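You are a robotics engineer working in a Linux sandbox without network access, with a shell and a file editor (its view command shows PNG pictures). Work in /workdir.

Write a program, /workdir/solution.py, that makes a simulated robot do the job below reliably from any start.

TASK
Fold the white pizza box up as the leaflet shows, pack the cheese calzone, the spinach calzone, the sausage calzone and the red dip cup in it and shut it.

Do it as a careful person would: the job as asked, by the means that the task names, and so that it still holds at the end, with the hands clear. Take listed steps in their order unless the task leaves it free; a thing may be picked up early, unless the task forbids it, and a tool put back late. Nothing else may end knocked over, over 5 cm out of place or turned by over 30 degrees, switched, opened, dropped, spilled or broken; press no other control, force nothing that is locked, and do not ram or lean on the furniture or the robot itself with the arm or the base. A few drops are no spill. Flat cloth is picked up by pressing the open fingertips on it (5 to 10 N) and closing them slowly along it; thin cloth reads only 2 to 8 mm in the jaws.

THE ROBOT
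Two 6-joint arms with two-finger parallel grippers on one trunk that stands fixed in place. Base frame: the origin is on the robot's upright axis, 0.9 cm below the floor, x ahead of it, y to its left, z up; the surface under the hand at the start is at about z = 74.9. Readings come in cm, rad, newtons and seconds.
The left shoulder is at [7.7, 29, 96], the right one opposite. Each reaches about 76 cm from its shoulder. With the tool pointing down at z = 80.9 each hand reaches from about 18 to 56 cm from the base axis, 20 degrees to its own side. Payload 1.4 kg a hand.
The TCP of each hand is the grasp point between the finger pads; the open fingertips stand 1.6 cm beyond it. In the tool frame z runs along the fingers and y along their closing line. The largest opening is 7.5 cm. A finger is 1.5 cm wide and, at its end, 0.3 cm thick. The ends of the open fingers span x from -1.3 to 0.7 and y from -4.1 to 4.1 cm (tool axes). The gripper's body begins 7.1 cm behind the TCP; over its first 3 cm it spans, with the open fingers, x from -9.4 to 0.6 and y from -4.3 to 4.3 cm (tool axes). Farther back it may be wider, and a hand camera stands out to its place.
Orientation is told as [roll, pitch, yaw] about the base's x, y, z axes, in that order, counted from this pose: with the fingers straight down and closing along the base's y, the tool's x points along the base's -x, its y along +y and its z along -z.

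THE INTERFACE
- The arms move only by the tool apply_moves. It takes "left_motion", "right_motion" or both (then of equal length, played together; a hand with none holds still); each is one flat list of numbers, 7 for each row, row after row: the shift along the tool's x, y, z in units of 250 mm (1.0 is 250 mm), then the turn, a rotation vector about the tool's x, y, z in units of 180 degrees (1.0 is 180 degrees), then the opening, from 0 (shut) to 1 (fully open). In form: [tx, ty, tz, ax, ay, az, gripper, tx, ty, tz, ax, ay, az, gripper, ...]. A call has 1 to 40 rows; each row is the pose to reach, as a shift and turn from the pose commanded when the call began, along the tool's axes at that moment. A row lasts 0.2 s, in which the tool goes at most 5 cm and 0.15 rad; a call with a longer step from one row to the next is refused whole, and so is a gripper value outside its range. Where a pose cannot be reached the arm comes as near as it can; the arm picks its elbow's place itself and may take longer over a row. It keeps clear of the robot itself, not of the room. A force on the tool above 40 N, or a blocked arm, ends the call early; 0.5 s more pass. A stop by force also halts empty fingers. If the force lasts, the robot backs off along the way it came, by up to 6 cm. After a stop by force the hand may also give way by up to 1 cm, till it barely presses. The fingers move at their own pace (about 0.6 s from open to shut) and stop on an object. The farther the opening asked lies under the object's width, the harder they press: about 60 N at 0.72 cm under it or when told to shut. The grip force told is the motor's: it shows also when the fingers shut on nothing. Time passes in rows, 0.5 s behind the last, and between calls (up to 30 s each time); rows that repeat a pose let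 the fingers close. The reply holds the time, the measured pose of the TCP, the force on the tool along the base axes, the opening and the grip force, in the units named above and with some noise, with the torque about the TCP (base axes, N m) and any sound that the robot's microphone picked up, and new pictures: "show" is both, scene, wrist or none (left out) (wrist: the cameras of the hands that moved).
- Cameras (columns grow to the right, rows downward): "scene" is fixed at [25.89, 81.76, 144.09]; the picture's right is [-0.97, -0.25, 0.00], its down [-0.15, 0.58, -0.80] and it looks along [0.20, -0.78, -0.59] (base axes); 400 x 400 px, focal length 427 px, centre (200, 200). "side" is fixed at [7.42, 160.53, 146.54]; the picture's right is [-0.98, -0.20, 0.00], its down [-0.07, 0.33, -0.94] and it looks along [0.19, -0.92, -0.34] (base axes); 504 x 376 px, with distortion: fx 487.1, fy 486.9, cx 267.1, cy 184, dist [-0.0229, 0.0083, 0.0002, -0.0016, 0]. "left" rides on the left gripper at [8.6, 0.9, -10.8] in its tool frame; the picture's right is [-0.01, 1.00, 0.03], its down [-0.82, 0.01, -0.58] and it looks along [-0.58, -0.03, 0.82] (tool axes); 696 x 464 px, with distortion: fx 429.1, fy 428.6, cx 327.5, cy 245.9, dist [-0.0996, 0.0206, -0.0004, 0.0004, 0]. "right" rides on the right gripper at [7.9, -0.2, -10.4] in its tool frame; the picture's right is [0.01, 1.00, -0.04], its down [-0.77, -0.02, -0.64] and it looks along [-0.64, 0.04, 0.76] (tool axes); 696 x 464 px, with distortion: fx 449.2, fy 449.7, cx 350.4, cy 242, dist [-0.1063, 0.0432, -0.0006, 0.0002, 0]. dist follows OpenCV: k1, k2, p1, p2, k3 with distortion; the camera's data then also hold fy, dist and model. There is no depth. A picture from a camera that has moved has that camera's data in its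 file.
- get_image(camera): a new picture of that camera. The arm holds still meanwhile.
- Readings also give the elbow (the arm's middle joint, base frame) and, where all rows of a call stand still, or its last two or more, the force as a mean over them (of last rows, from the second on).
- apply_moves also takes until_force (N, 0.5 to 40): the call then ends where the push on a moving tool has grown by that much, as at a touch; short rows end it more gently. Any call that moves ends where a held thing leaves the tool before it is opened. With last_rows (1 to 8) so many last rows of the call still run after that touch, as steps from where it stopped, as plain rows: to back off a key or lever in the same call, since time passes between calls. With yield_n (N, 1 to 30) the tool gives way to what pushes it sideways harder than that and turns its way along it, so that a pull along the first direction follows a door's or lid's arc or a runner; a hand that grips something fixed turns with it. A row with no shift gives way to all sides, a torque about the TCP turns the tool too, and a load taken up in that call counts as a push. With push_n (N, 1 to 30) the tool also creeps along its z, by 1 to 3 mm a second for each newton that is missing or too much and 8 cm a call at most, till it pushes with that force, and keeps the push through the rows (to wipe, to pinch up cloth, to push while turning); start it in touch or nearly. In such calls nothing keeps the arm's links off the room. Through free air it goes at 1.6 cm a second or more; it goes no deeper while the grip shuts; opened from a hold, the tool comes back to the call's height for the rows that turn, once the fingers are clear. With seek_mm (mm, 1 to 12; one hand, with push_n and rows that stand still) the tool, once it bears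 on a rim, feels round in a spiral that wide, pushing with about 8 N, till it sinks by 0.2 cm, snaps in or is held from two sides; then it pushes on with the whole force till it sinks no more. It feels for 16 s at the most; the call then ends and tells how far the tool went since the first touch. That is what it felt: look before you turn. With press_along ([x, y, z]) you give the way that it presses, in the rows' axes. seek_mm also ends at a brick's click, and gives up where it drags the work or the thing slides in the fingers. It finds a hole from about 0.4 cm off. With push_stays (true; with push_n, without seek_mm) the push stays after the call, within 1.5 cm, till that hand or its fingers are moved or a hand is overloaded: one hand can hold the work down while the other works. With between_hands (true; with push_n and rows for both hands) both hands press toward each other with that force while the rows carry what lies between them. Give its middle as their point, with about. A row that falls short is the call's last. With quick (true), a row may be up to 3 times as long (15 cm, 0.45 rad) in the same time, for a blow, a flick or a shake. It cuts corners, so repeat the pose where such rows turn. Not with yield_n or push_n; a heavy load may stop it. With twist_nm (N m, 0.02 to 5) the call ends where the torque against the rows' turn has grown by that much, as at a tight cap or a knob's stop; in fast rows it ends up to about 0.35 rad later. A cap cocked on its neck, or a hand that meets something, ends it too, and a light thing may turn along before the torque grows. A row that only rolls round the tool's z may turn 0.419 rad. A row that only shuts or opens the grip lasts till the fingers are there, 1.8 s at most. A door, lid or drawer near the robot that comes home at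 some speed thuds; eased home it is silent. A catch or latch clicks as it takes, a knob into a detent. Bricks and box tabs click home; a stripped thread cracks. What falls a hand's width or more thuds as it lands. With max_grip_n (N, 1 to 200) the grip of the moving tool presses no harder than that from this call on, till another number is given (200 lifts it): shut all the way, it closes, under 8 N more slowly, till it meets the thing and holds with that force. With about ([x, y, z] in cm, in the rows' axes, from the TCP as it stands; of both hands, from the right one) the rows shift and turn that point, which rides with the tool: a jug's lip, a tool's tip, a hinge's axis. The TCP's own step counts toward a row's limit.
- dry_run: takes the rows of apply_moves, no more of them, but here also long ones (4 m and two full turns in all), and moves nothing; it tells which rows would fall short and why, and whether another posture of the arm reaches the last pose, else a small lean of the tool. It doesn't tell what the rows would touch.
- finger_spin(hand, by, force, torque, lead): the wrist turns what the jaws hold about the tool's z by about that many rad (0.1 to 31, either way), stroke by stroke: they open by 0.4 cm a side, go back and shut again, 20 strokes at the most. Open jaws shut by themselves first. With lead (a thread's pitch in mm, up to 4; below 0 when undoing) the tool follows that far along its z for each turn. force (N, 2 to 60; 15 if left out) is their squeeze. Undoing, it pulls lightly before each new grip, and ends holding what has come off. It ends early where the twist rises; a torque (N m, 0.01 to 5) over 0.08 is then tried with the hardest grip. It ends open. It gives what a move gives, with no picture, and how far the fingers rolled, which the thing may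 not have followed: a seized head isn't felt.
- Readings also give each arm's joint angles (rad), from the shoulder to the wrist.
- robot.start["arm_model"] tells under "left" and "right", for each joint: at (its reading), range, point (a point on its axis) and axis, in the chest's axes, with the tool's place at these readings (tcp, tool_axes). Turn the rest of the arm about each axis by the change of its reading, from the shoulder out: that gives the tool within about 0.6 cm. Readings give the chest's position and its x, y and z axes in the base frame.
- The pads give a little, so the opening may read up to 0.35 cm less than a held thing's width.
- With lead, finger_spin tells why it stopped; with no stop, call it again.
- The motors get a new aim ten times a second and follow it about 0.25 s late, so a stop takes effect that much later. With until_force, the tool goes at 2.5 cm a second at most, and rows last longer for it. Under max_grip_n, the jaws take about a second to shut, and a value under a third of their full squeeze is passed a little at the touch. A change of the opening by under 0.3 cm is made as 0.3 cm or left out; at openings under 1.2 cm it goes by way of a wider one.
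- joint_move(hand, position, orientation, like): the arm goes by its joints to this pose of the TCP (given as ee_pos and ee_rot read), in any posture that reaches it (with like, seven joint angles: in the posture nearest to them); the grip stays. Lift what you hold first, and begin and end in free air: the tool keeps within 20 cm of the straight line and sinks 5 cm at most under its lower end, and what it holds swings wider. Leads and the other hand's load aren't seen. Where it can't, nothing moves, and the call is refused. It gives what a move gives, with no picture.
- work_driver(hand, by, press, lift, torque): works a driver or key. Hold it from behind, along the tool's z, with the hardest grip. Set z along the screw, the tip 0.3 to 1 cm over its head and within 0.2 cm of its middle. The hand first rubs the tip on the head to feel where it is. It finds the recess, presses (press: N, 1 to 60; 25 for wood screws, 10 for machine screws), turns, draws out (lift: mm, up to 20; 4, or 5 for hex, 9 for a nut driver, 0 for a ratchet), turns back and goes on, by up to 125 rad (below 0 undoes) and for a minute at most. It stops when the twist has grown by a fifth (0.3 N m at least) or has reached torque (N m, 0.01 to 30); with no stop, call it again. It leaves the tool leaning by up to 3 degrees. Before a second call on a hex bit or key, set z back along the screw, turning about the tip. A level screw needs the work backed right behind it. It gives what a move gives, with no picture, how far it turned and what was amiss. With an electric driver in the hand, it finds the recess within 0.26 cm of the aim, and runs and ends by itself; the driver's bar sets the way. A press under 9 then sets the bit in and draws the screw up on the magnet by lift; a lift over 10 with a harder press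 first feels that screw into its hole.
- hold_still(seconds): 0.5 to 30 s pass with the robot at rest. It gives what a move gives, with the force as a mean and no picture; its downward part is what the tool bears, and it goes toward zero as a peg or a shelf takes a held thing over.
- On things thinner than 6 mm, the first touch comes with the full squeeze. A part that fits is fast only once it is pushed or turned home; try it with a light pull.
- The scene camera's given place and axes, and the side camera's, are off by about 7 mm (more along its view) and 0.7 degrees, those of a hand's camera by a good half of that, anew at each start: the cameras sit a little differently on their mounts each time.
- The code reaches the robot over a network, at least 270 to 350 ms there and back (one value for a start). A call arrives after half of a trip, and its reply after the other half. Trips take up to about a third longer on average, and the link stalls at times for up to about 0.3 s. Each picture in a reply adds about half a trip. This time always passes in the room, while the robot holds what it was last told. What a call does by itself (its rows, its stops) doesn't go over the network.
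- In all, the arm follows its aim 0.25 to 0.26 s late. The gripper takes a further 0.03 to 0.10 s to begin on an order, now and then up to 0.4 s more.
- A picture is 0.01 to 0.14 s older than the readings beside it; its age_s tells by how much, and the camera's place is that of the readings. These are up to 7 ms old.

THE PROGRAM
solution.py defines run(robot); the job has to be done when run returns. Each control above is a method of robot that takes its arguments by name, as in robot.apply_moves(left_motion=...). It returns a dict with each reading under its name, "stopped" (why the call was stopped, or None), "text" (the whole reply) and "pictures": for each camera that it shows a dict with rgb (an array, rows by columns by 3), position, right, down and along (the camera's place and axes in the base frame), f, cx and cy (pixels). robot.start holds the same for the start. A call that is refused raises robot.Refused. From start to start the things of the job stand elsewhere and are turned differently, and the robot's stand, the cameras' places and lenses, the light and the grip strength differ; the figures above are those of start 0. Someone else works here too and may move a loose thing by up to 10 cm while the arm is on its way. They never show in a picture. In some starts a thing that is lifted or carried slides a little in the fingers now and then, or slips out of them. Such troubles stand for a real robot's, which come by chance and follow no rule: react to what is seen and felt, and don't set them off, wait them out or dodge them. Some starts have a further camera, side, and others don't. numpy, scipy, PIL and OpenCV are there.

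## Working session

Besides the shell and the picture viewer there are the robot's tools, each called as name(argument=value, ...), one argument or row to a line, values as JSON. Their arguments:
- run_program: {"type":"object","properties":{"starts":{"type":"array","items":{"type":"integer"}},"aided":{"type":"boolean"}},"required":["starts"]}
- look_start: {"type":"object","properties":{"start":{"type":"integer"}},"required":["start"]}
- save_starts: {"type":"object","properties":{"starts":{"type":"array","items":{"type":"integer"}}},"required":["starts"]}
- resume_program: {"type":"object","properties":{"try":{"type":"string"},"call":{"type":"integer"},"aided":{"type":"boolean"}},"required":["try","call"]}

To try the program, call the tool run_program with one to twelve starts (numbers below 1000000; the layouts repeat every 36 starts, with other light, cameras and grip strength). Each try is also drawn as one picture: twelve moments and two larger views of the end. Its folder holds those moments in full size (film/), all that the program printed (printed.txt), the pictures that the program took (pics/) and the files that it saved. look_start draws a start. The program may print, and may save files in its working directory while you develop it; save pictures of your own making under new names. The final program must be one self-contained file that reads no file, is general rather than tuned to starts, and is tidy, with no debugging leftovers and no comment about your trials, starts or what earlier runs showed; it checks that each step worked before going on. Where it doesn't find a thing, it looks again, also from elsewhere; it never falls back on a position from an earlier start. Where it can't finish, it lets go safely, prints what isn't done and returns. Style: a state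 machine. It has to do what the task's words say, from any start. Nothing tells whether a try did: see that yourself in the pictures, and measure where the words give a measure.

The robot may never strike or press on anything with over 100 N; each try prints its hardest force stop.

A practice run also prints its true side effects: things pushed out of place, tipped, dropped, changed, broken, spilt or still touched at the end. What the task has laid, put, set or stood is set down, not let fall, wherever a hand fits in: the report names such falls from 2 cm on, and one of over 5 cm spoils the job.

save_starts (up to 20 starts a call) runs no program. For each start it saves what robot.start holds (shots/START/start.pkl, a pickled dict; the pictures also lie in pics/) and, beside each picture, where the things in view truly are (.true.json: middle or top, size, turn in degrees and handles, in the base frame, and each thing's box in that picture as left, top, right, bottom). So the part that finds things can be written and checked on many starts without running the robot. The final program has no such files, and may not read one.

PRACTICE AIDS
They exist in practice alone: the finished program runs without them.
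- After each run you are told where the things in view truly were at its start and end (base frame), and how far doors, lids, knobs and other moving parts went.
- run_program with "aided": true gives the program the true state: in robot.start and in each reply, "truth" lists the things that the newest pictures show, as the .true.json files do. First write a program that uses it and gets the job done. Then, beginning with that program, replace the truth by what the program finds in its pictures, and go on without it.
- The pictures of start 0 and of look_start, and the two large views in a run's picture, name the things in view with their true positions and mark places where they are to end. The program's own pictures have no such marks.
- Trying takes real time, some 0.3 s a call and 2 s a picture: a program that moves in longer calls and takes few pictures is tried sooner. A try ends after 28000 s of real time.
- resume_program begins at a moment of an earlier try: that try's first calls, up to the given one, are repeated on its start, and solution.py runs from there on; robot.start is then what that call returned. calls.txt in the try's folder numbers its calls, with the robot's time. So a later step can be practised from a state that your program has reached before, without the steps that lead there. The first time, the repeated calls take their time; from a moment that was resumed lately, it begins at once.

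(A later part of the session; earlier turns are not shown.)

```bash
cd /workdir && cat dev/cell.py dev/things.py dev/box.py dev/dev.py dev/x3.py
```

```text
class Cell:
    """The robot and what it knows of the things before it."""

    def __init__(self, robot):
        self.robot = robot
        self.arms = {name: Arm(self, name) for name in SIDE}
        self.box = Belief({"scene": Errors(), **{name: arm.err for name, arm in self.arms.items()}})
        self.food, self.edges, self.clicks = [], [], 0
        self.tried = collections.defaultdict(list)
        # Until the leaflet has been seen, the hands keep out of all the room where it may stand.
        self.leaflet = (np.eye(4), (50, -50, 0), (100, 50, 101))
        self.take(robot.start)
        self.mounts = {shot.camera: shot.mount for shot in self.fresh}

    @property
    def B(self):
        return self.box.B

    @property
    def ang(self):
        return self.box.angles

    @property
    def table(self):
        return self.B[2, 3] - CARD / 2

    def call(self, control, **arguments):
        return self.take(getattr(self.robot, control)(**arguments))

    def take(self, reply):
        for arm in self.arms.values():
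            arm.update(reply)
        self.clicks += str(reply.get("heard")).count("click")
        self.fresh = [self.shot(p, c) for c, p in (reply.get("pictures") or {}).items() if c in self.box.errors]
        return reply

    def shot(self, picture, camera):
        shot = Shot(picture, camera, self.arms[camera].read if camera in SIDE else None)
        self.box.place(shot)
        for name, arm in self.arms.items():
            shot.hide(arm.spheres(), 0.4 if name == camera else 1.0)
        shot.hide_block(*TRUNK[0])
        return shot

    def snap(self, camera):
        self.call("get_image", camera=camera)
        return self.fresh[0]

    def study(self, shots=None):
        """Learns from the pictures that agree with the box as it is known; tells whether none disagreed."""
        return min(self.box.study(shot)[1] for shot in shots or self.fresh) >= 0

    def weigh(self, shots, T=None, guess=None):
        """The evidence of these pictures, and the sum of their verdicts, for the box lying about at T or for a guess."""
        trial = copy.deepcopy(self.box)
        trial.assume(guess or {})
        if T is not None:
            trial.B = T
            trial.loosen(2, 3)
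        return np.sum([trial.study(copy.copy(shot)) for shot in shots], 0)

    def find_box(self, shots, span, turn):
        """Searches one picture after the other for the box, till most of them agree on a place."""
        trials = [(*self.weigh(shots, self.B), self.B, shots)]
        for k, shot in enumerate(shots):
            if k and max(trials, key=lambda t: t[0])[1] > 0.6 * len(shots):
                break
            self.box.place(shot)
            order = shots[k:] + shots[:k]
            trials += [(*self.weigh(order, T), T, order) for T in search_box(shot, self.B, self.ang, span, turn)]
        evidence, _, T, order = max(trials, key=lambda t: t[0])
        if evidence < 50:
            raise Fault("the box is not in sight")
        self.box.B = T
        self.box.loosen(2, 3)
        self.study(order)

    def confirm_box(self):
        """Makes sure by the fresh pictures that the box still lies where the work was planned."""
        before, shots = self.B, self.fresh
        if not self.study():
            shots = [self.snap("scene")] + [s for s in shots if s.camera in SIDE]
            others = [T for T in search_box(shots[0], before, self.ang, 12.5, 30) if apart(T, before)[0] > 2]
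            if any(self.weigh(shots, T)[0] > self.weigh(shots, before)[0] for T in others):
                raise Fault("the box has moved")
            self.box.loosen(1.5, 3)
            self.study(shots)
        if apart(before, self.B)[0] > 3.5:
            raise Fault("the box has moved")

    def inspect(self, shots, names):
        """Measures these creases anew, and any other whose panel does not show where it should."""
        box = self.box
        box.assume()
        for name in NAMES[1:]:
            if name in names or sum(fit["support"][name] for fit in map(box.fit, shots) if fit) < -4:
                options = guesses("front" if box.latched and name in LATCHED else name)
                # A latched front has no angles to adjust, so it cannot gain from stray edges as the others do.
                box.assume(max([{}] + options, key=lambda guess: self.weigh(shots, guess=guess)[0] + 3 * (not guess)
                               + 70 * (guess is LATCHED)))
        if max((box.study(shot)[1] for shot in shots), default=0) < 1:
            raise Fault("the box does not look as it should")

    def map(self, shot):
        raised = [b for b in box_blocks(self.B, self.ang).values() if b[0][2, 2] < 0.95]
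        self.box.place(shot)
        return Map(shot, self.table, raised + [self.leaflet])

    def watch(self, shots=None):
        """Keeps track of the food by these pictures."""
        for view in map(self.map, shots or self.fresh):
            self.food = [f for f in self.food if not view.lacks(f)]
            for new in view.food():
                old = min((f for f in self.food if f.kind == new.kind), key=new.off, default=None)
                if not old or old.off(new) > 2.5 + max(old.doubt, new.doubt):
                    self.food += [new] * bool(self.inland(np.r_[new.place, 0]) > 0)
                    continue
                old.score += new.score
                if new.doubt < old.doubt or old.off(new) > 1 + 2.5 * new.doubt:
                    old.place, old.yaw, old.doubt = new.place, new.yaw, new.doubt
        self.food.sort(key=lambda f: -f.score)
        self.food = [f for kind, n in WANTED.items() for f in [g for g in self.food if g.kind == kind][:n]]

    def food_missing(self):
        return len(self.food) < sum(WANTED.values())

    def inland(self, P):
        """How far points lie inside the table's edges."""
        return np.min([apply(inv(T), P)[..., 0] for T in self.edges], 0)

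    def fixed(self):
        return TRUNK + [self.leaflet]

    def gauge(self, arm, width):
        """A function that tells how far the arm, at given joint angles, stays from everything."""
        food = [(f.pose(self.table), (-4, -2.5, 0), (4, 2.5, 2.5)) for f in self.food]
        blocks = Blocks(self.fixed() + food + list(box_blocks(self.B, self.ang).values()))
        other = arm.other.spheres()[SPARSE]

        def gap(q):
            S = arm_spheres(arm.chain, q, width)
            own = np.linalg.norm(S[..., -17:-16, :3] - S[..., -15:-3, :3], axis=-1) - S[..., -15:-3, 3] - 2
            laden = np.concatenate([S, moved(arm.chain.fk(q), arm.burden)], -2)
            return np.min([blocks.gap(laden), lowest(laden) - self.table,
                           gap_between(S[..., SPARSE, :], other) - 2, own.min(-1)], 0)

        return gap

    def park(self, *arms):
        for arm in arms:
            s = SIDE[arm.name]
            T = pose_of([27, 44 * s, 97], [0, -0.15, 0.5 * s])
            if apart(arm.pose(), T)[0] > 3:
                arm.go(T, 7.5)
def _arc(a, b, y, z, end):
    t = np.linspace(0, end, 17)
    return np.c_[a * np.cos(t), y + b * np.sin(t), z + 0 * t]


# For each kind: points that span its coloured part, and the mix of log colours that is 1 on it and 0 on the table.
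LOOKS = {"calzone": (np.r_[_arc(5.4, 5.3, -2.6, 0.3, np.pi), _arc(3.6, 2.6, -1.8, 1.8, np.pi)], (1.5, 3.5, -5.0)),
         "cup": (_arc(2.35, 2.35, 0, 2.6, 2 * np.pi), (2.2, -2.2, 0.0))}
BODY = {"calzone": np.array([(x, y, 1.05, 1.05) for y, end, n in ((-1.6, 4.2, 5), (0.1, 3.2, 4), (1.5, 1.0, 2))
                             for x in np.linspace(-end, end, n)]),
        "cup": np.c_[_arc(1.45, 1.45, 0, 1.3, 2 * np.pi)[1::2], [1.35] * 8]}
WANTED = {"calzone": 3, "cup": 1}


class Map:
    """A picture laid out on a level, in squares of 0.3 cm, as far as it shows that level."""

    STEP, LOW = 0.3, np.array([6.0, -66.0])
    GRID = np.stack(np.meshgrid(np.arange(6, 96, STEP), np.arange(-66, 78, STEP)), -1)

    def __init__(self, shot, z, blocks):
        shot = copy.copy(shot)
        shot.hidden = shot.hidden.copy()
        for block in blocks:
            shot.hide_block(*block)
        self.eye = shot.T[:3, 3] - (0, 0, z)
        uv = shot.project(np.dstack([self.GRID, np.full(self.GRID.shape[:2], z)]))
        steep = np.linalg.norm(self.GRID - self.eye[:2], axis=-1) < 2.0 * self.eye[2]
        self.shown = (shot.inside(uv) & (sample(shot.hidden, uv) < 0.01) & steep).astype(np.float32)
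        self.colour = np.log(sample(cv2.GaussianBlur(shot.rgb, (0, 0), 0.8), uv) + np.float32(15))

    def at(self, image, P):
        return sample(image, ((P - self.LOW) / self.STEP).reshape(-1, *P.shape[-2:])).reshape(P.shape[:-1])

    def silhouette(self, points):
        """Points round the outline that a solid shows on the level, and their outward normals."""
        flat = self.eye[:2] + (points - self.eye)[:, :2] * (self.eye[2] / (self.eye[2] - points[:, 2:]))
        hull = cv2.convexHull(flat.astype(np.float32))[:, 0] @ (1, 1j)
        hull = np.r_[hull, hull[0]]
        run = np.r_[0, np.cumsum(np.abs(np.diff(hull)))]
        rim = np.interp(np.linspace(0, run[-1], 40, endpoint=False), run, hull)
        normal = np.exp(1j * np.angle((np.roll(rim, 1) - np.roll(rim, -1)) * 1j))
        return np.c_[rim.real, rim.imag], np.c_[normal.real, normal.imag]

    def tint(self, kind):
        v = self.colour @ np.float32(LOOKS[kind][1])
        plain = np.median(v[self.shown > 0]) if self.shown.any() else 0
        v = np.where(self.shown > 0, v - plain, 0)
        around = cv2.medianBlur(np.clip(v[::3, ::3] * 60 + 128, 0, 255).astype(np.uint8), 29) / np.float32(60) - 128 / 60
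        v = v - cv2.resize(around, v.shape[::-1])
        full = np.maximum(0.7 * cv2.dilate(cv2.blur(v, (3, 3)), np.ones((7, 7))), 0.8)
        return np.clip(1.3 * v / full - 0.3, 0, 1) * self.shown

    def fit(self, kind, tint, place):
        """The piece of food of this kind that best explains the tinted patch near a place."""
        yaw = 0.0
        for reach, step, turn in ((3.6, 0.6, 15), (0.75, 0.25, 4), (0.3, 0.1, 1.5)):
            moves = np.array(list(itertools.product(np.arange(-reach, reach + 0.01, step), repeat=2)))[:, None]
            trials = []
            for a in yaw + turn * DEG * np.array([0] if kind == "cup" else range(24) if reach > 1 else range(-3, 4)):
                rim, normal = self.silhouette(apply(frame(rz(a), (*place, 0)), LOOKS[kind][0]))
                shown = self.at(self.shown, rim + moves + 0.4 * normal) * self.at(self.shown, rim + moves - 0.4 * normal)
                step_up = sum(w * self.at(tint, rim + moves + d * normal)
                              for d, w in ((-0.7, 0.4), (-0.15, 0.6), (0.45, -0.5), (0.8, -0.5)))
                score = (step_up * shown).sum(1) / (0.8 * shown.sum(1) + 8)
                k = score.argmax()
                trials.append((score[k], shown[k].mean(), a, place + moves[k, 0]))
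            score, shown, yaw, place = max(trials, key=lambda t: t[0])
        far = np.linalg.norm(np.r_[place, 0] - self.eye)
        return Food(kind, place, yaw, 0.008 * far ** 2 / self.eye[2] + 1.5 * (1 - shown), score * (shown > 0.55))

    def food(self):
        found = []
        for kind in LOOKS:
            tint = self.tint(kind)
            full = cv2.GaussianBlur(tint, (0, 0), 1.4 / self.STEP)
            for _ in range(8):
                k = np.unravel_index(full.argmax(), full.shape)
                if full[k] < 0.45:
                    break
                found.append(self.fit(kind, tint, self.GRID[k]))
                cv2.circle(full, (int(k[1]), int(k[0])), int(4.5 / self.STEP), 0, -1)
        found = sorted((f for f in found if f.score > 0.6), key=lambda f: -f.score)
        return [f for k, f in enumerate(found) if all(f.off(g) > 3.5 for g in found[:k])]

    def lacks(self, food):
        """Whether the picture shows that this piece of food is no longer there."""
        rim, normal = self.silhouette(apply(food.pose(0), LOOKS[food.kind][0]))
        return self.at(self.shown, rim).mean() > 0.9 and self.at(self.tint(food.kind), rim - 1.2 * normal).mean() < 0.35


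class Food:
    def __init__(self, kind, place, yaw, doubt, score):
        self.kind, self.place, self.yaw, self.doubt, self.score = kind, place, yaw, doubt, score

    def off(self, other):
        return np.linalg.norm(self.place - other.place)

    def pose(self, z):
        return frame(rz(self.yaw), (*self.place, z))

    def spheres(self, z):
        return moved(self.pose(z), BODY[self.kind])

    def put(self, T):
        self.place, self.yaw, self.doubt = T[:2, 3], yaw_of(T), 1.0


def find_edges(maps, middle):
    """Frames (x inward) on the table's near edge, on its left edge and on the middle of the leaflet's foot."""
    rise, edge, count = 0, 0, 1
    for m in maps:
        shown = cv2.erode(m.shown, np.ones((7, 7)))
        smooth = cv2.GaussianBlur(m.colour, (0, 0), 1.2)
        g = cv2.Sobel(smooth, cv2.CV_32F, 1, 0) + 1j * cv2.Sobel(smooth, cv2.CV_32F, 0, 1)
        light = g.mean(-1)
        doubled = light ** 2 + 8 * ((g - light[..., None]) ** 2).sum(-1)
        rise = rise + shown * light / (np.abs(light) + 0.5)
        edge = edge + shown * doubled / (np.abs(doubled) + 0.06)
        count = count + shown
    turns, depth, along = np.arange(-36, 36.1, 0.75) * DEG, np.arange(-42, 62, 0.3), np.arange(-66, 66, 0.6)

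    def scan(field, order, a):
        """The field's part across lines of this direction, by depth beyond the middle and place along them."""
        P = (middle @ (1, 1j) + np.exp(1j * a) * (depth[:, None] + 1j * along))
        image = np.pad((field / count * np.exp(-1j * order * a)).real[1:-1, 1:-1], 1).astype(np.float32)
        return maps[0].at(image, np.stack([P.real, P.imag], -1))

    def best(scores, angles):
        a, d, s = np.unravel_index(np.argmax(scores), np.shape(scores))
        return frame(rz(angles[a]), (*middle, 0)) @ shift(depth[d], along[s] * (np.shape(scores)[2] > 1), 0)

    near = best([scan(edge, 2, a).sum(1, keepdims=True) * (depth < -6)[:, None] for a in turns], turns)
    square = yaw_of(near)
    left = best([scan(edge, 2, square + np.pi / 2).sum(1, keepdims=True) * (depth > 18)[:, None]], [square + np.pi / 2])
    turns, behind = square + turns[np.abs(turns) < 0.28], np.outer((depth > 12) & (depth < 42), np.abs(along) < 27)
    foot = best([cv2.blur(scan(rise, 1, a), (70, 1)) * behind for a in turns], turns)
    return near, left @ frame(rz(np.pi)), foot
CARD = 0.28


def both(half):
    """An outline that is symmetric in x, from its half at x > 0 (listed by rising y)."""
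    return half + [(-x, y) for x, y in half[::-1]]


def _panels():
    """name: (parent, point on the crease, crease axis, outline), all on the flat blank."""
    P = {
        "base": (None, (0, 0), (1, 0), both([(10.16, -10.66), (10.16, 10.66)])),
        "front": ("base", (0, -10.66), (-1, 0), both([(10.3, -15.97), (10.3, -10.66)])),
        "rim": ("front", (0, -15.97), (-1, 0), both([(10.0, -16.65), (10.0, -15.97)])),
        "inner": ("rim", (0, -16.65), (-1, 0), both([(4.0, -21.92), (4.15, -22.2), (7.25, -22.2),
                                                     (7.4, -21.92), (9.7, -21.92), (9.95, -16.65)])),
        "back": ("base", (0, 10.66), (1, 0), both([(10.16, 10.66), (10.16, 15.96)])),
        "lid": ("back", (0, 15.96), (1, 0), both([(9.7, 15.96), (9.7, 36.26)])),
        "flap": ("lid", (0, 36.26), (1, 0), both([(9.15, 36.26), (7.95, 40.72)])),
    }
    side = [(10.16, -10.32), (15.48, -10.32), (15.48, 10.32), (10.16, 10.32)]
    ear = [(10.45, 10.32), (15.28, 10.32), (15.28, 14.35), (14.25, 16.3), (10.45, 16.3)]
    wing = [(9.7, 16.7), (10.6, 16.85), (11.5, 17.35), (12.4, 18.3), (13.25, 19.6), (14.12, 21.45),
            (14.12, 33.9), (9.7, 35.45)]
    for s, tag in ((1, "+"), (-1, "-")):
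        P["side" + tag] = ("base", (10.16 * s, 0), (0, -s), [(x * s, y) for x, y in side][::s])
        P["wing" + tag] = ("lid", (9.7 * s, 0), (0, -s), [(x * s, y) for x, y in wing][::s])
        for e, end in ((1, "back ear"), (-1, "front ear")):
            P[end + tag] = ("side" + tag, (0, 10.32 * e), (e, 0), [(x * s, y * e) for x, y in ear][::s * e])
    return {n: (a, np.r_[p, 0.0], np.r_[d, 0.0], np.array(o)) for n, (a, p, d, o) in P.items()}


PANELS = _panels()
SLOTS = [np.array([(3.8, -10.25), (7.4, -10.25), (7.4, -9.8), (3.8, -9.8)]) - (dx, 0) for dx in (0, 11.2)]


LATCHED = {"front": 89.5, "rim": 86, "inner": 94, "side+": 89, "side-": 89, "front ear+": 90, "front ear-": 90}
SHUT = {"back": 88, "lid": 90}


def unfold(angles):
    """Pose of each panel (flat blank -> box frame) for these crease angles, in degrees."""
    T = {}
    for name, (parent, point, axis, _) in PANELS.items():
        T[name] = T[parent] @ hinge(point, axis, np.radians(angles.get(name, 0.0))) if parent else np.eye(4)
    return T


def within(outline, P):
    """Which of the points P (.., 2) lie inside the outline."""
    x, y = P[..., 0], P[..., 1]
    hit = np.zeros(x.shape, bool)
    for (ax, ay), (bx, by) in zip(outline, np.roll(outline, -1, 0)):
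        if ay != by:
            hit ^= ((ay > y) != (by > y)) & (x < ax + (y - ay) * (bx - ax) / (by - ay))
    return hit


def rim_points(outline, step, inset=0.35):
    """Points along an anticlockwise outline, with their outward normals."""
    P, N = [], []
    for a, b in zip(outline, np.roll(outline, -1, 0)):
        length = np.linalg.norm(b - a)
        if length > 2 * inset:
            t = (b - a) / length
            for s in np.linspace(inset, length - inset, max(1, int(length / step))):
                P.append(a + t * s)
                N.append((t[1], -t[0]))
    return np.array(P), np.array(N)


def crease(name, angles={}):
    """Frame on a panel's crease, in the box frame: x runs on from the parent panel, y along the crease."""
    parent, point, axis, _ = PANELS[name]
    return unfold(angles)[parent] @ frame(np.array([cross(Z, axis), -axis, Z]).T, point)


def family(name):
    """The panel and all that hang on it."""
    out = [name]
    for n, (parent, *_) in PANELS.items():
        if parent in out:
            out.append(n)
    return out


def guesses(name):
    """The angles at which a crease may be found, with those of the creases that move along with it."""
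    if name in family("front"):
        return [LATCHED] + [{"front": front, "rim": 0.25 * bend, "inner": 0.75 * bend}
                            for front in range(0, 60, 14) for bend in (0, 12, 30, 50, 70, 90, 110)]
    if name in SHUT:
        return [SHUT] + [{"back": back, "lid": lid} for back in (0, 6, *range(16, 90, 12))
                         for lid in range(0, back + 1, 11)]
    return [{name: angle} for angle in range(-63 * ("ear" in name), 116, 7)]


def bent(degrees):
    """The turn of a panel about its crease, in the crease's frame."""
    return frame(rot((0, -degrees * DEG, 0)))


def depth_of(name):
    """How far a panel reaches from its crease."""
    _, point, axis, outline = PANELS[name]
    return ((outline - point[:2]) @ cross(Z, axis)[:2]).max()


def box_blocks(B, angles):
    return {n: (B @ T, np.r_[PANELS[n][3].min(0), -CARD / 2], np.r_[PANELS[n][3].max(0), CARD / 2])
            for n, T in unfold(angles).items()}
# ---- development only ----
import pickle as _pk, time as _time, sys as _sys, base64 as _b64, zlib as _zl
TRUE = {'right side': 'side+', 'left side': 'side-', 'front wall': 'front', 'wall top': 'rim', 'inner wall': 'inner', 'back wall': 'back', 'lid': 'lid', 'lid flap': 'flap',
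        'right lid wing': 'wing+', 'left lid wing': 'wing-', 'right front ear': 'front ear+', 'left front ear': 'front ear-', 'right back ear': 'back ear+', 'left back ear': 'back ear-'}
MOCK = False; ECHO = False; STOP = globals().get('STOP'); BLOB = globals().get('BLOB'); MAXFAULT = globals().get('MAXFAULT', 6)
def short(n): return n.replace('front ear', 'fe').replace('back ear', 'be').replace('side', 's').replace('wing', 'w')
def fmt(k): return ','.join(f'{v:g}' for v in k)


class Logged:
    def __init__(s, robot):
        s._r = robot; s.start = robot.start; s.Refused = robot.Refused; s.log = []; s.n = 0; s.lines = []; s.tru = dict.fromkeys(PANELS, 0.0); s.food = {}; s.b = None; s.peak = {}
        s._add('start', {}, robot.start)
    def _add(s, name, kw, o):
        d = {k: v for k, v in o.items() if k not in ('pictures',)}; d['pictures'] = {}
        for c, p in (o.get('pictures') or {}).items():
            if not MOCK: p = dict(p); p['png'] = cv2.imencode('.png', p.pop('rgb')[:, :, ::-1])[1]; d['pictures'][c] = p
        f = _sys._getframe(2); names = []
        while f and f.f_code.co_name != 'visit': names.append(f.f_code.co_name); f = f.f_back
        s.log.append(dict(n=s.n, call=name, kw=kw, out=d, tag='<'.join(n for n in names if n not in ('call', 'send', 'advance', 'perform', 'g', 'wrapped'))[:60]))
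        T = {t['name']: t for t in o.get('truth', [])}
        for k, v in TRUE.items():
            if 'white pizza box ' + k in T: s.tru[v] = T['white pizza box ' + k]['now']; s.peak[v] = max(s.peak.get(v, 0), s.tru[v])
        s.food.update({n: t for n, t in T.items() if 'calzone' in n or 'dip cup' in n}); s.b = T.get('white pizza box', s.b)
        if o.get('heard'): s.say('  heard', o['heard'])
    def say(s, *a):
        s.lines.append(f'[{s.n}] ' + ' '.join(map(str, a)))
        if ECHO: print(s.lines[-1], flush=True)
    def __getattr__(s, name):
        f = getattr(s._r, name)
        def g(**kw):
            o = f(**kw); s.n += 1; s._add(name, kw, o); return o
        return g


def patch(cls, name):
    def deco(g):
        f = getattr(cls, name)
        def wrapped(*a, **k): return g(f, *a, **k)
        setattr(cls, name, wrapped)
    return deco


def who(c): return f'{c.arm.name[0]}({fmt(c.key)})' if c else ''


@patch(Step, 'perform')
def g(f, s, plan):
    R.peak = {}; R.notes = []; n0 = R.n
    try: f(s, plan)
    finally:
        c = s.cell; names = family('front') + ['side+', 'side-', 'front ear+', 'front ear-'] if isinstance(s, Roll) else family('back') + ['back ear+', 'back ear-'] if s.name == 'lid' else family(s.name)[:2] + [PANELS[s.name][0]] * ('ear' in s.name or s.name == 'inner')
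        R.say(f'{n0}', type(s).__name__, short(s.name), who(plan.work), who(plan.help), f'v{plan.score:.2f}', *R.notes, f'^{R.peak.get(s.name, 0):.0f}', *[f'{short(n)}={R.tru[n]:.0f}({c.ang[n]:.0f})' for n in names],
              f'| {c.B[0, 3]:.1f} {c.B[1, 3]:.1f} {yaw_of(c.B) / DEG % 360:.0f}', *([f"e{R.b['centre'][0] - c.B[0, 3]:.1f},{R.b['centre'][1] - c.B[1, 3]:.1f},{wrap(R.b['yaw'] * DEG - yaw_of(c.B)) / DEG:.0f}"] if R.b and not MOCK else []))


@patch(Fold, 'swing')
def g(f, s, *a, **k):
    n = R.n; r = f(s, *a, **k); R.notes.append(f'sw{r:.0f}/{R.n - n}'); return r


@patch(Carry, 'pick')
def g(f, s, arm, grasp):
    r = f(s, arm, grasp); R.notes.append(f'w{arm.width} d{(r - grasp)[:3, 3].round(1)}'); return r


@patch(Carry, 'perform')
def g(f, s):
    R.notes = []; n0 = R.n; p = s.food.place
    try: f(s)
    finally:
        T = s.targets[s.choice.key[-1]][1]; t = min(R.food.values(), key=lambda t: np.linalg.norm(s.food.place - t['centre'][:2]), default=None)
        R.say(n0, 'Carry', s.food.kind, p.round(), who(s.choice), f'v{s.score:.2f} to {T[:2, 3].round(1)}{yaw_of(T) / DEG:.0f}', *R.notes, 'seen', apply(inv(s.cell.B), np.r_[s.food.place, 0])[:2].round(1), f'{s.food.doubt:.1f}',
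              *(['true', apply(inv(level(*R.b['centre'][:2], R.b['yaw'], R.b['centre'][2])), t['centre']).round(1), t['tilt']] if t and not MOCK else []))


@patch(Belief, 'study')
def g(f, s, shot):
    r = f(s, shot)
    if r[1] < 0 and s is J.cell.box: R.say('  disagrees', shot.camera, round(r[0]))
    return r


CASES = []; CHEAT = globals().get('CHEAT')
@patch(Cell, 'inspect')
def g(f, c, shots, names):
    if not MOCK:
        S = [{**{k: v for k, v in s.__dict__.items() if k not in ('rgb', 'grey', 'light', 'warmth')}, 'png': cv2.imencode('.png', s.rgb[:, :, ::-1])[1], 'hidden': cv2.imencode('.png', s.hidden.astype(np.uint8))[1]} for s in shots]
        CASES.append(dict(n=R.n, step=type(J.step).__name__, names=list(names), shots=S, tru=dict(R.tru), b=R.b, box=copy.deepcopy({k: v for k, v in c.box.__dict__.items() if k != 'errors'}),
                          weights={n: e.weights.copy() for n, e in c.box.errors.items()}, food=[dict(x.__dict__) for x in c.food], edges=c.edges, tfood=copy.deepcopy(R.food), leaflet=c.leaflet))
    try: f(c, shots, names)
    finally:
        bad = [n for n, a in c.ang.items() if abs(a - R.tru[n]) > (18 if n in ('rim', 'inner') else 8)] if R.b and not MOCK else []
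        if bad: R.say('  MISREAD', *[f'{short(n)}={R.tru[n]:.0f}({c.ang[n]:.0f})' for n in bad])
        if bad and CHEAT: c.box.assume(LATCHED if R.tru['rim'] > 65 and R.tru['front'] > 80 else {n: R.tru[n] for n in family('front')} if c.box.latched else {}); c.box.assume({n: R.tru[n] for n in bad if not (c.box.latched and n in LATCHED)})


def dumps(j):
    c = j.cell; d = {k: v for k, v in c.__dict__.items() if k not in ('robot', 'arms', 'box', 'fresh', 'food', 'tried')}
    K = {k: v for k, v in c.box.__dict__.items() if k != 'errors'}; K['P'] = np.linalg.cholesky(K['P'] + 1e-9 * np.eye(len(K['P']))).astype(np.float32)
    return _zl.compress(_pk.dumps(({n: {k: v for k, v in a.__dict__.items() if k not in ('cell', 'chain', 'err')} for n, a in c.arms.items()}, {n: e.weights for n, e in c.box.errors.items()}, K, d,
                                   [f.__dict__ for f in c.food], {k: v for k, v in c.tried.items() if isinstance(k, tuple)}, j.state.name, j.stage.name, R.n)))


def loads(j, blob):
    c = j.cell; A, E, K, d, F, tried, state, stage, R.n = _pk.loads(_zl.decompress(blob)); c.__dict__.update(d); L = K['P'].astype(float); K['P'] = L @ L.T; c.box.__dict__.update(K)
    for n in A: c.arms[n].__dict__.update(A[n])
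    for n in E: c.box.errors[n].weights = E[n]
    c.food = [Food.__new__(Food) for _ in F]
    for f, v in zip(c.food, F): f.__dict__.update(v)
    c.tried.update(tried); j.state, j.stage, j.first = State[state], State[stage], []


@patch(Job, 'visit')
def g(f, j, state):
    if not MOCK: R.log[-1]['state'] = dumps(j)
    if state.name == STOP or j.visits[State.RECOVER] >= MAXFAULT: return State.DONE
    t = _time.process_time(); nxt = f(j, state); c = j.cell
    if nxt is State.RECOVER: R.say('FAULT', state.name, j.trouble[:110])
    elif state in (State.SURVEY, State.RECOVER, State.FIND_FOOD, State.CHECK):
        R.say(state.name, f'{c.B[:3, 3].round(1)} {yaw_of(c.B) / DEG % 360:.0f}', R.b and (R.b['centre'], R.b['yaw']), f'inland {c.edges and c.inland(c.B[:3, 3]).round(1)}', *[f'{x.kind[:2]}{x.place.round()}' for x in c.food],
              *([a.offset[:3, 3].round(1) for a in c.arms.values()] if state is State.SURVEY else [f'{short(n)}={R.tru[n]:.0f}({a:.0f})' for n, a in c.ang.items() if abs(a - R.tru[n]) > 8 or state is State.CHECK and n in ('lid', 'back')] * (not MOCK)))
    if _time.process_time() - t > 25: R.say('  slow', round(_time.process_time() - t))
    return nxt


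def run(robot):
    import traceback
    global R, J
    R = Logged(robot); t = _time.process_time(); J = None
    try:
        J = Job(R)
        if BLOB and robot.start['clock'] > 0: loads(J, _b64.b64decode(BLOB[min(BLOB, key=lambda t: abs(t - robot.start['clock']))]))
        globals().get('main', Job.run)(J)
    except Exception:
        R.say('ERROR', *[l + '\n' for l in traceback.format_exc().split('\n') if l.strip(' ~^')][-9:])
    R.say('END', J and J.stage.name, 'faults', J and J.visits[State.RECOVER], 'cpu', round(_time.process_time() - t))
    if not MOCK: _pk.dump(R.log, open('log.pkl', 'wb')); _pk.dump((robot.start['arm_model'], CASES), open('cases.pkl', 'wb')); open('notes.txt', 'w').write('\n'.join(R.lines) + '\n'); print(R.lines[-1])
MAXFAULT = 3
Job.VISITS.update({State.SIDES: 14, State.EARS: 14, State.FRONT: 6, State.FLAPS: 14, State.PACK: 10, State.SHUT: 6, State.CHECK: 2})
CHEAT = True
```

```bash
cd /workdir && cat tools/lg.py; cat ln; ./ln 082_start1 'Sweep' 170 | head -20
```

```text
"""python3 tools/lg.py RUN a b [panel or thing ...]: hand in the (believed at step start) box frame, true box shift"""
import pickle,glob,sys,numpy as np,zlib
for m in 'head kin cam box solid see'.split(): exec(open(f'/workdir/dev/{m}.py').read())
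TRUE=eval(open('/workdir/dev/dev.py').read().split('TRUE = ')[1].split('}')[0]+'}')
d=sorted(glob.glob(f'/workdir/runs/{sys.argv[1]}*'))[0]; L=pickle.load(open(d+'/log.pkl','rb')); tru={}; b=None
ch={h:Chain(h,pickle.load(open('/workdir/shots/18/start.pkl','rb'))['arm_model'][h]) for h in SIDE}; er={h:Errors(ch[h]) for h in SIDE}; st=None
f=lambda v,n=1:','.join(f'{x:.{n}f}' for x in v)
for e in L:
    o=e['out']
    for t in o.get('truth',[]):
        n=t['name'].replace('white pizza box ','')
        if n=='white pizza box': b=level(*t['centre'][:2],t['yaw'],t['centre'][2]); tilt=t['tilt']
        else: tru[TRUE.get(n,n.split()[0])]=t
    if st and int(sys.argv[2])<=e['n']<=int(sys.argv[3]):
        A,E,K=pickle.loads(zlib.decompress(st))[:3]
        for h in [k[:-7] for k in e['kw'] if 'motion' in k]:
            er[h].weights=E[h]; T=inv(K['B'])@er[h].true(pose_of(o[h+'_ee_pos'],o[h+'_ee_rot']))@A[h]['offset']; M=inv(b0)@b
            print(e['n'],h[0],'<'.join(e['tag'].split('<')[:2])[:18],f(apply(T,TIP)),'F',f(K['B'][:3,:3].T@o[h+'_contact_force'],0),f"w{o[h+'_grip_width']} g{o[h+'_gripper_force']:.0f}",'box',f(M[:2,3]),f'{yaw_of(M)/DEG:.0f}',f't{tilt}'*(tilt>0),
                  *['-' if n not in tru else f"{tru[n]['now']:.0f}" if 'now' in tru[n] else f(apply(inv(b),tru[n]['centre']))+f"/{tru[n]['yaw']:.0f}/{tru[n]['tilt']}" for n in sys.argv[4:]],(o['stopped'] or '')[:70])
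    if 'state' in e: st=e['state']; b0=b
#!/bin/bash
# ./ln RUN [grep] : notes
for d in /workdir/runs/$1*; do echo "== ${d##*/}"; grep -E "${2:-.}" $d/notes.txt | cut -c1-${3:-190}; done
== 082_start1
[69] 33 Sweep s+ l(0,1,3,-20,-20) r(-6,8,30,90,225) v0.66 sw170/22 ^161 s+=97(97) be+=-45(-47) | 44.9 11.5 160 e0.1,-0.2,0
[123] 90 Sweep s- l(-40,1,3,-10,-10) r(0,4,30,45,135) v0.46 sw169/19 ^144 s-=86(87) be-=-9(-9) | 39.0 8.7 178 e0.1,0.4,-0
[378] 352 Sweep w- r(20,1,0,-10,-10) l(6,18,15,315,90) v0.53 sw178/12 ^92 w-=53(52) | 38.4 6.2 171 e0.3,0.2,-1
[410] 387 Sweep w- r(30,-1,-3,-10,-10) l(6,26,30,315,90) v0.56 sw173/10 ^87 w-=53(53) | 40.2 14.9 176 e0.3,-0.0,-0
[433] 410 Sweep w- r(20,1,-6,-3,-5) l(6,30,42,270,45) v0.47 sw181/9 ^92 w-=53(55) | 40.3 14.2 176 e0.4,0.1,-0
[457] 433 Sweep w- r(40,-1,3,-10,-10) l(6,22,42,270,45) v0.47 sw182/10 ^98 w-=57(58) | 40.5 13.8 175 e0.3,0.1,-0
[483] 457 Sweep w- r(30,1,-6,-10,-10) l(6,34,42,270,45) v0.43 sw182/11 ^97 w-=57(58) | 40.9 13.1 175 e0.4,0.1,-0
[530] 507 Sweep w- r(20,-1,-3,-3,-5) l(6,34,42,315,90) v0.46 sw182/9 ^92 w-=57(58) | 42.3 15.3 177 e0.2,0.0,-0
[552] 530 Sweep w+ r(-40,1,0,-3,-5) l(-6,22,30,315,180) v0.45 sw178/8 ^172 w+=92(94) | 41.9 14.9 179 e0.4,-0.0,0
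[575] 552 Sweep w- r(40,-1,0,-3,-5) l(0,22,30,315,225) v0.17 sw181/9 ^92 w-=57(58) | 42.1 14.6 179 e0.4,0.1,-1
[605] 584 Sweep w- r(40,-1,0,-20,-20) l(0,22,30,270,180) v0.39 sw182/8 ^81 w-=57(57) | 40.0 15.0 168 e0.2,0.1,0
== 082_start12
[75] 47 Sweep s- r(40,-1,0,-10,-10) l(6,-4,30,270,225) v0.62 sw170/13 ^140 s-=83(83) be-=-1(0) | 35.3 0.8 162 e-0.2,0.3,0
[124] 101 Sweep s+ l(40,-1,0,-10,-10) r(0,8,30,45,180) v0.46 sw172/9 ^160 s+=90(91) be+=-36(-36) | 44.0 6.8 176 e0.2,0.1,-1
[152] 133 Sweep s- l(-30,1,0,-3,-5) r(0,8,42,45,135) v0.42 sw184/7 ^140 s-=83(85) be-=-1(0) | 39.1 6.7 179 e0.0,0.3,-1
[413] 390 Sweep w- r(20,1,-3,-10,-10) l(0,22,30,315,45) v0.47 sw178/9 ^172 w-=93(93) | 39.0 10.0 172 e-0.0,0.6,0
[458] 436 Sweep w+ r(-40,1,0,-3,-5) l(0,22,42,315,180) v0.39 sw177/8 ^165 w+=86(87) | 42.9 14.2 178 e0.1,0.6,0
[492] 472 Sweep flap r(20,-1,0,-20,-20) l(0,18,15,315,180) v0.75 sw161/6 ^164 flap=86(86) | 42.9 15.0 177 e0.2,0.2,1
== 082_start15
```

```bash
cd /workdir && python3 tools/lg.py 082_start1 360 376 wing- | cut -c1-120; echo; python3 tools/lg.py 082_start12 398 410 wing- | cut -c1-120;  echo; python3 tools/lg.py 082_start1 538 549 wing+ | cut -c1-120
```

```text
360 r bear<touch_down -11.2,26.9,0.7 F -1,2,6 w7.47 g0 box 0.0,0.0 0  17 
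361 r line<work -9.9,27.0,0.8 F -8,-0,-1 w7.49 g1 box 0.0,0.0 0  17 
362 r through<swing -9.2,27.0,2.0 F -9,2,-4 w7.51 g2 box 0.0,0.0 0  34 
363 r through<swing -8.3,27.4,2.8 F -11,1,-4 w7.51 g2 box -0.3,0.2 -2  47 
364 r through<swing -7.4,27.4,3.5 F -10,1,-3 w7.51 g1 box -0.3,0.3 -2  61 
365 r through<swing -6.8,27.4,3.7 F -9,2,-3 w7.51 g1 box -0.4,0.2 -2  70 
366 r through<swing -6.2,27.4,3.9 F -10,2,-0 w7.51 g1 box -0.4,0.2 -2  77 
367 r through<swing -5.8,27.4,3.7 F -10,3,1 w7.51 g2 box -0.4,0.2 -2  82 
368 r through<swing -5.5,27.3,3.4 F -10,3,1 w7.51 g2 box -0.4,0.2 -2  86 
369 r through<swing -5.0,27.3,3.0 F -9,1,4 w7.51 g2 box -0.4,0.2 -2  90 
370 r through<swing -4.9,27.2,2.4 F -9,2,7 w7.51 g1 box -0.4,0.2 -2  92 
371 r through<swing -4.9,27.3,2.1 F -9,2,8 w7.51 g1 box -0.4,0.2 -2  92 
372 r through<swing -5.0,27.3,1.5 F -9,1,6 w7.51 g1 box -0.4,0.2 -2  88 
373 r through<swing -5.0,27.5,0.3 F -9,-0,7 w7.51 g2 box -0.4,0.2 -2  84 
374 r line<work -10.3,26.9,9.7 F 6,-1,0 w7.49 g0 box -0.6,0.4 -3  53 
375 l line<rise 6.9,18.7,6.9 F -0,0,-2 w0.0 g41 box -0.6,0.4 -3  53 
376 l go<park 15.3,-35.7,22.0 F -3,-3,2 w7.51 g0 box -0.6,0.4 -3  53 

398 r bear<touch_down -11.6,29.9,0.7 F -2,1,7 w7.49 g0 box -0.1,0.2 -0  17 
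399 r line<work -10.2,29.9,0.8 F -6,2,0 w7.49 g0 box -0.1,0.2 -0  17 
400 r through<swing -9.6,29.9,1.9 F -10,2,-3 w7.49 g0 box -0.1,0.2 -0  33 
401 r through<swing -8.8,29.9,2.9 F -10,1,-4 w7.49 g0 box -0.1,0.2 -0  49 
402 r through<swing -7.7,29.9,3.7 F -9,0,-3 w7.49 g0 box -0.1,0.2 -0  67 
403 r through<swing -7.0,29.9,3.8 F -9,-0,-3 w7.49 g0 box -0.1,0.2 -0  76 
404 r through<swing -6.6,29.9,3.9 F -9,1,0 w7.49 g1 box -0.1,0.2 -0  81 
405 r through<swing -6.3,29.9,3.8 F -9,2,1 w7.49 g0 box -0.1,0.2 -0  85 
406 r through<swing -5.4,29.9,3.6 F -9,2,3 w7.49 g0 box -0.1,0.2 -0  102 
407 r through<swing -3.5,30.0,2.4 F -7,1,4 w7.49 g0 box -0.1,0.2 -0  149 
408 r through<swing -3.1,30.1,1.2 F -1,2,17 w7.49 g0 box -0.1,0.2 -0  172 
409 r line<work -10.5,29.7,9.7 F 5,-0,1 w7.49 g0 box -0.1,0.2 -0  93 
410 l line<rise 0.9,21.9,7.1 F 0,-0,-3 w0.0 g46 box -0.1,0.1 -0  93 

538 r bear<touch_down 11.7,27.3,0.1 F -1,2,11 w7.45 g0 box -0.1,0.2 -0  18 
539 r line<work 9.9,27.3,0.6 F 7,0,2 w7.51 g2 box -0.1,0.2 -0  19 
540 r through<swing 9.1,27.3,2.0 F 7,-0,-6 w7.51 g2 box -0.1,0.2 1  37 
541 r through<swing 7.7,27.5,3.3 F 6,-0,-7 w7.51 g2 box 0.1,0.3 1  59 
542 r through<swing 7.4,27.6,3.6 F 8,0,-1 w7.51 g2 box 0.2,0.4 2  64 
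543 r through<swing 6.5,27.6,4.0 F 11,2,2 w7.51 g2 box 0.2,0.4 2  76 
544 r through<swing 5.3,27.5,4.2 F 10,2,6 w7.51 g2 box 0.2,0.4 2  92 
545 r through<swing 3.9,27.4,3.6 F 8,2,6 w7.51 g2 box 0.2,0.4 2  117 
546 r through<swing 2.5,27.4,2.4 F 6,1,6 w7.49 g1 box 0.2,0.4 2  150 
547 r through<swing 2.2,27.4,1.1 F 3,1,9 w7.45 g0 box 0.2,0.4 2  172 
548 r line<work 10.1,27.2,9.3 F -4,-0,-1 w7.47 g0 box 0.2,0.4 2  92 
549 l line<rise -5.6,22.4,6.9 F -0,1,-2 w0.0 g37 box 0.2,0.4 2  92 
```

```bash
cd /workdir && ./ln 082 'Carry|FAULT' 200 | sed 's/  */ /g'
```

```text
== 082_start1
== 082_start12
[270] 256 Carry calzone [47. 36.] l(0,0,0,0,0,1) v0.79 to [ -3.8 -35.6]153 w4.87 d[-0.1 0. -0.1] seen [ -4. -35.3] 0.7 true [ -3.8 -35.5 0.8] 0
[362] FAULT FRONT left arm: joint 4 at its end (1 is at the shoulder)
[509] 492 Carry cup [ 45. -44.] r(340,0,-15,0,0,26) v0.94 to [5.1 5.5]-120 w5.39 d[ 0.1 -0. 0.1] seen [4.5 5.2] 0.2 true [5. 5.1 1.5] 0
[524] 509 Carry calzone [45. 42.] l(0,0,0,0,0,2) v0.85 to [ 5.1 -3.1]90 w4.79 d[-0. 0. -0.] seen [ 5.1 -3. ] 0.8 true [ 5. -3.6 1.2] 0
[540] 524 Carry calzone [ 33. -48.] r(0,-12,-40,0,0,2) v0.60 to [-5.1 3.3]-90 w4.72 d[-0.1 0. 0.1] seen [-4.9 3.3] 1.0 true [-4.8 4.2 1.2] 0
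[557] 540 Carry calzone [70. 27.] l(180,0,-45,-5,-1.5,9) v-0.35 to [ 0. 21.]-90 w4.55 d[ 0.3 -0. -0.1] seen [-0. 21.1] 1.0 true [ 0.6 20.7 1.2] 0
[572] 557 Carry calzone [42. -6.] l(180,0,-20,0,0,0) v0.71 to [-3.1 -5. ]0 w4.69 d[ 0. 0. -0.1] seen [-3. -4.9] 1.0 true [-3. -4.9 1.2] 0
[599] FAULT SHUT right arm: stopped in row 6 (right hand): the force on the tool passed its limit at 40 N (the readings are fro
[684] FAULT SHUT the box does not look as it should
== 082_start15
[248] 234 Carry cup [ 29. -19.] r(300,0,0,0,0,0) v0.95 to [16.2 58.1]-74 w5.24 d[ 0.1 -0.1 0. ] seen [16. 57.8] 0.2 true [15.8 58. 1.1] 0
[480] 463 Carry calzone [42. 48.] l(0,0,0,0,0,4) v0.90 to [3.1 5.5]180 w4.86 d[-0. 0. -0.3] seen [3. 5.6] 0.2 true [3.6 6.1 1.1] 0
[494] 480 Carry calzone [52. 51.] l(0,-12,-35,0,0,2) v0.71 to [ 5.1 -3.1]90 w4.83 d[ 0. -0. -0.2] seen [ 5.3 -2.6] 0.8 true [ 5. -3.5 1.1] 0
[505] 494 Carry calzone [ 47. -35.] r(0,-12,-40,0,0,2) v0.60 to [-5.1 3.3]-90 seen [-4.8 49.1] 1.5 true [-5.1 48.8 0.8] 0
[505] FAULT PACK the calzone is not between the fingers
[534] 518 Carry calzone [ 47. -34.] r(0,-24,-35,0,0,2) v0.38 to [-5.1 3.3]-90 w4.62 d[ 0.1 -0. 0.3] seen [-5. 3.1] 1.0 true [-4.9 1.5 1.1] 0
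[549] 534 Carry cup [ 39. -45.] r(20,0,-45,0,0,7) v0.61 to [-5.1 -5. ]-150 w5.45 d[ 0. 0. -0.] seen [-5.1 -5.3] 1.0 true [-4.3 -5.6 1.4] 0
[595] FAULT SHUT the box does not look as it should
[607] FAULT RECOVER the box is not in sight
[618] FAULT RECOVER the box is not in sight
== 082_start22
[238] 223 Carry cup [ 34. -18.] r(340,0,0,0,0,0) v0.96 to [13.5 59.8]-159 w5.28 d[-0.1 0. -0.1] seen [13.2 59.9] 0.2 true [12.6 60.5 1.2] 0
[503] 488 Carry calzone [27. 53.] l(0,0,-5,0,0,4) v0.88 to [3.1 5.5]180 w4.81 d[0.1 0. 0. ] seen [3.1 5.2] 0.4 true [3.7 5.2 1.2] 0
[519] 503 Carry calzone [56. 53.] l(180,24,-30,0,-1.5,4) v0.34 to [-5.1 3.3]-90 w4.38 d[-0.2 -0.1 0.3] seen [-5.3 3.5] 1.0 true [-4.8 3.2 1.2] 0
[534] 519 Carry calzone [ 31. -36.] r(0,0,0,0,0,9) v0.70 to [ 0. 21.]-90 w4.79 d[-0.1 0. 0.1] seen [ 0.1 21.3] 0.2 true [ 0.3 21.2 1.2] 0
[548] 534 Carry calzone [43. -7.] l(180,0,-20,0,0,3) v0.77 to [ 5.1 -3.1]-90 w4.74 d[0.1 0. 0.1] seen [ 5. -3.] 0.7 true [ 5.1 -3.7 1.2] 0
[564] 548 Carry cup [ 39. -39.] r(40,0,-45,0,0,6) v0.48 to [-5.1 -5. ]180 w5.42 d[-0.1 -0.1 0. ] seen [-5.2 -5. ] 1.0 true [-4.9 -5. 1.5] 0
[613] FAULT SHUT the box has moved
[625] FAULT SHUT a calzone is out of reach
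[636] FAULT SHUT a calzone is out of reach
== 082_start5
[270] 256 Carry cup [ 42. -28.] r(20,0,0,0,0,1) v0.98 to [-21. 49.6]137 w5.44 d[0.1 0. 0.1] seen [-20.6 49.8] 0.2 true [-21.2 49.5 1.1] 0
[516] 498 Carry calzone [51. 43.] l(180,0,-10,0,0,6) v0.71 to [-5.1 3.3]-90 w4.79 d[-0.2 -0. 0.1] seen [-4.9 3.4] 0.7 true [-4.9 2.7 1.2] 0
[536] 516 Carry cup [ 45. -39.] r(340,0,-15,0,0,26) v0.87 to [5.1 5.5]-120 w5.47 d[-0.5 0.2 -0.1] seen [4.4 4.9] 0.2 true [4.7 5. 1.5] 0
[555] 536 Carry calzone [ 38. -45.] r(180,0,-30,0,1.5,2) v0.49 to [ 5.1 -3.1]90 w4.69 d[0.1 0. 0.2] seen [ 5. -4.2] 0.9 true [ 5. -3. 1.2] 0
[569] 555 Carry calzone [38. 20.] l(0,24,15,0,0,2) v0.38 to [ 5.1 -3.1]90 w4.96 d[-0.4 -0.2 0.2] seen [ 4.9 -3.1] 0.2 true [ 4.9 -3. 1.2] 0
[578] 569 Carry calzone [24. 43.] l(180,-24,25,0,-1.5,15) v-0.06 to [ 0. 25.]90 seen [ 19.7 -27.4] 0.2 true [ 20.4 -28.1 0.9] 0
[578] FAULT PACK left arm: stopped in row 4 (left hand): the held thing left the tool; the commanded pose is now the measured o
[609] 601 Carry calzone [23. 45.] l(180,0,10,-5,-1.5,2) v0.16 to [ 0. 21.]60 seen [ 20.4 -27.7] 0.2 true [ 21.1 -27.9 0.9] 1
[609] FAULT PACK left arm: stopped in row 7 (left hand): the held thing left the tool; the commanded pose is now the measured o
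[629] 621 Carry calzone [23. 44.] l(180,0,15,-5,0,2) v-0.10 to [ 0. 21.]60 seen [ 21.3 -27.4] 0.3 true [ 22.1 -27.5 0.9] 0
[629] FAULT PACK left arm: stopped in row 8 (left hand): the held thing left the tool; the commanded pose is now the measured o
== 082_start9
[90] 78 Carry calzone [29. 37.] l(180,0,0,0,0,1) v0.97 to [ 5. -36.3]3 seen [ 17.5 -24.4] 0.2 true [ 10.6 -29. 0.9] 0
[90] FAULT SIDES the calzone is not between the fingers
[103] 102 Carry calzone [29. 37.] l(0,0,-15,0,0,0) v0.77 to [ 5.1 -36.2]-177 seen [ 17.6 -24.3] 1.2 true [ 10.6 -29. 0.9] 0
[188] 180 Carry calzone [36. 41.] l(180,0,0,0,0,1) v0.98 to [ -4.6 -34.9]0 seen [ 0.9 -27.9] 0.2 true [ 1. -27.7 0.9] 0
[188] FAULT EARS left arm: stopped in row 10 (left hand): the held thing left the tool; the commanded pose is now the measured 
[355] 342 Carry cup [ 33. -34.] r(20,0,0,0,0,1) v0.98 to [ 7.2 57.5]123 w5.37 d[-0.1 -0. -0.1] seen [ 7.5 57.4] 0.2 true [ 6.9 57.5 1.2] 0
[569] 549 Carry calzone [36. 41.] l(0,12,0,0,0,4) v0.76 to [3.1 5.5]180 w4.87 d[-0. -0. -0.2] seen [3.1 5.1] 0.2 true [3.6 5.6 1.2] 0
[589] 569 Carry calzone [31. 51.] l(180,0,0,0,0,3) v0.85 to [ 5.1 -3.1]-90 w4.87 d[ 0.2 -0. -0.3] seen [ 5.3 -3.1] 0.2 true [ 5.3 -2.9 1.2] 0
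[609] 589 Carry cup [ 33. -45.] r(260,0,-25,0,0,14) v0.50 to [-5.1 5.3]-30 w5.42 d[0. 0.1 0.4] seen [-5.4 5.3] 0.5 true [-4.7 5.7 1.5] 0
[623] 609 Carry calzone [ 48. -48.] r(180,0,-5,0,0,3) v0.68 to [ 0. 21.]90 w4.9 d[ 0.2 0. -0.1] seen [-7.8 61.3] 0.2 true [-6.7 34.3 5.6] 0
[623] FAULT PACK right arm: stopped in row 12 (right hand): the held thing left the tool; the commanded pose is now the measure
```

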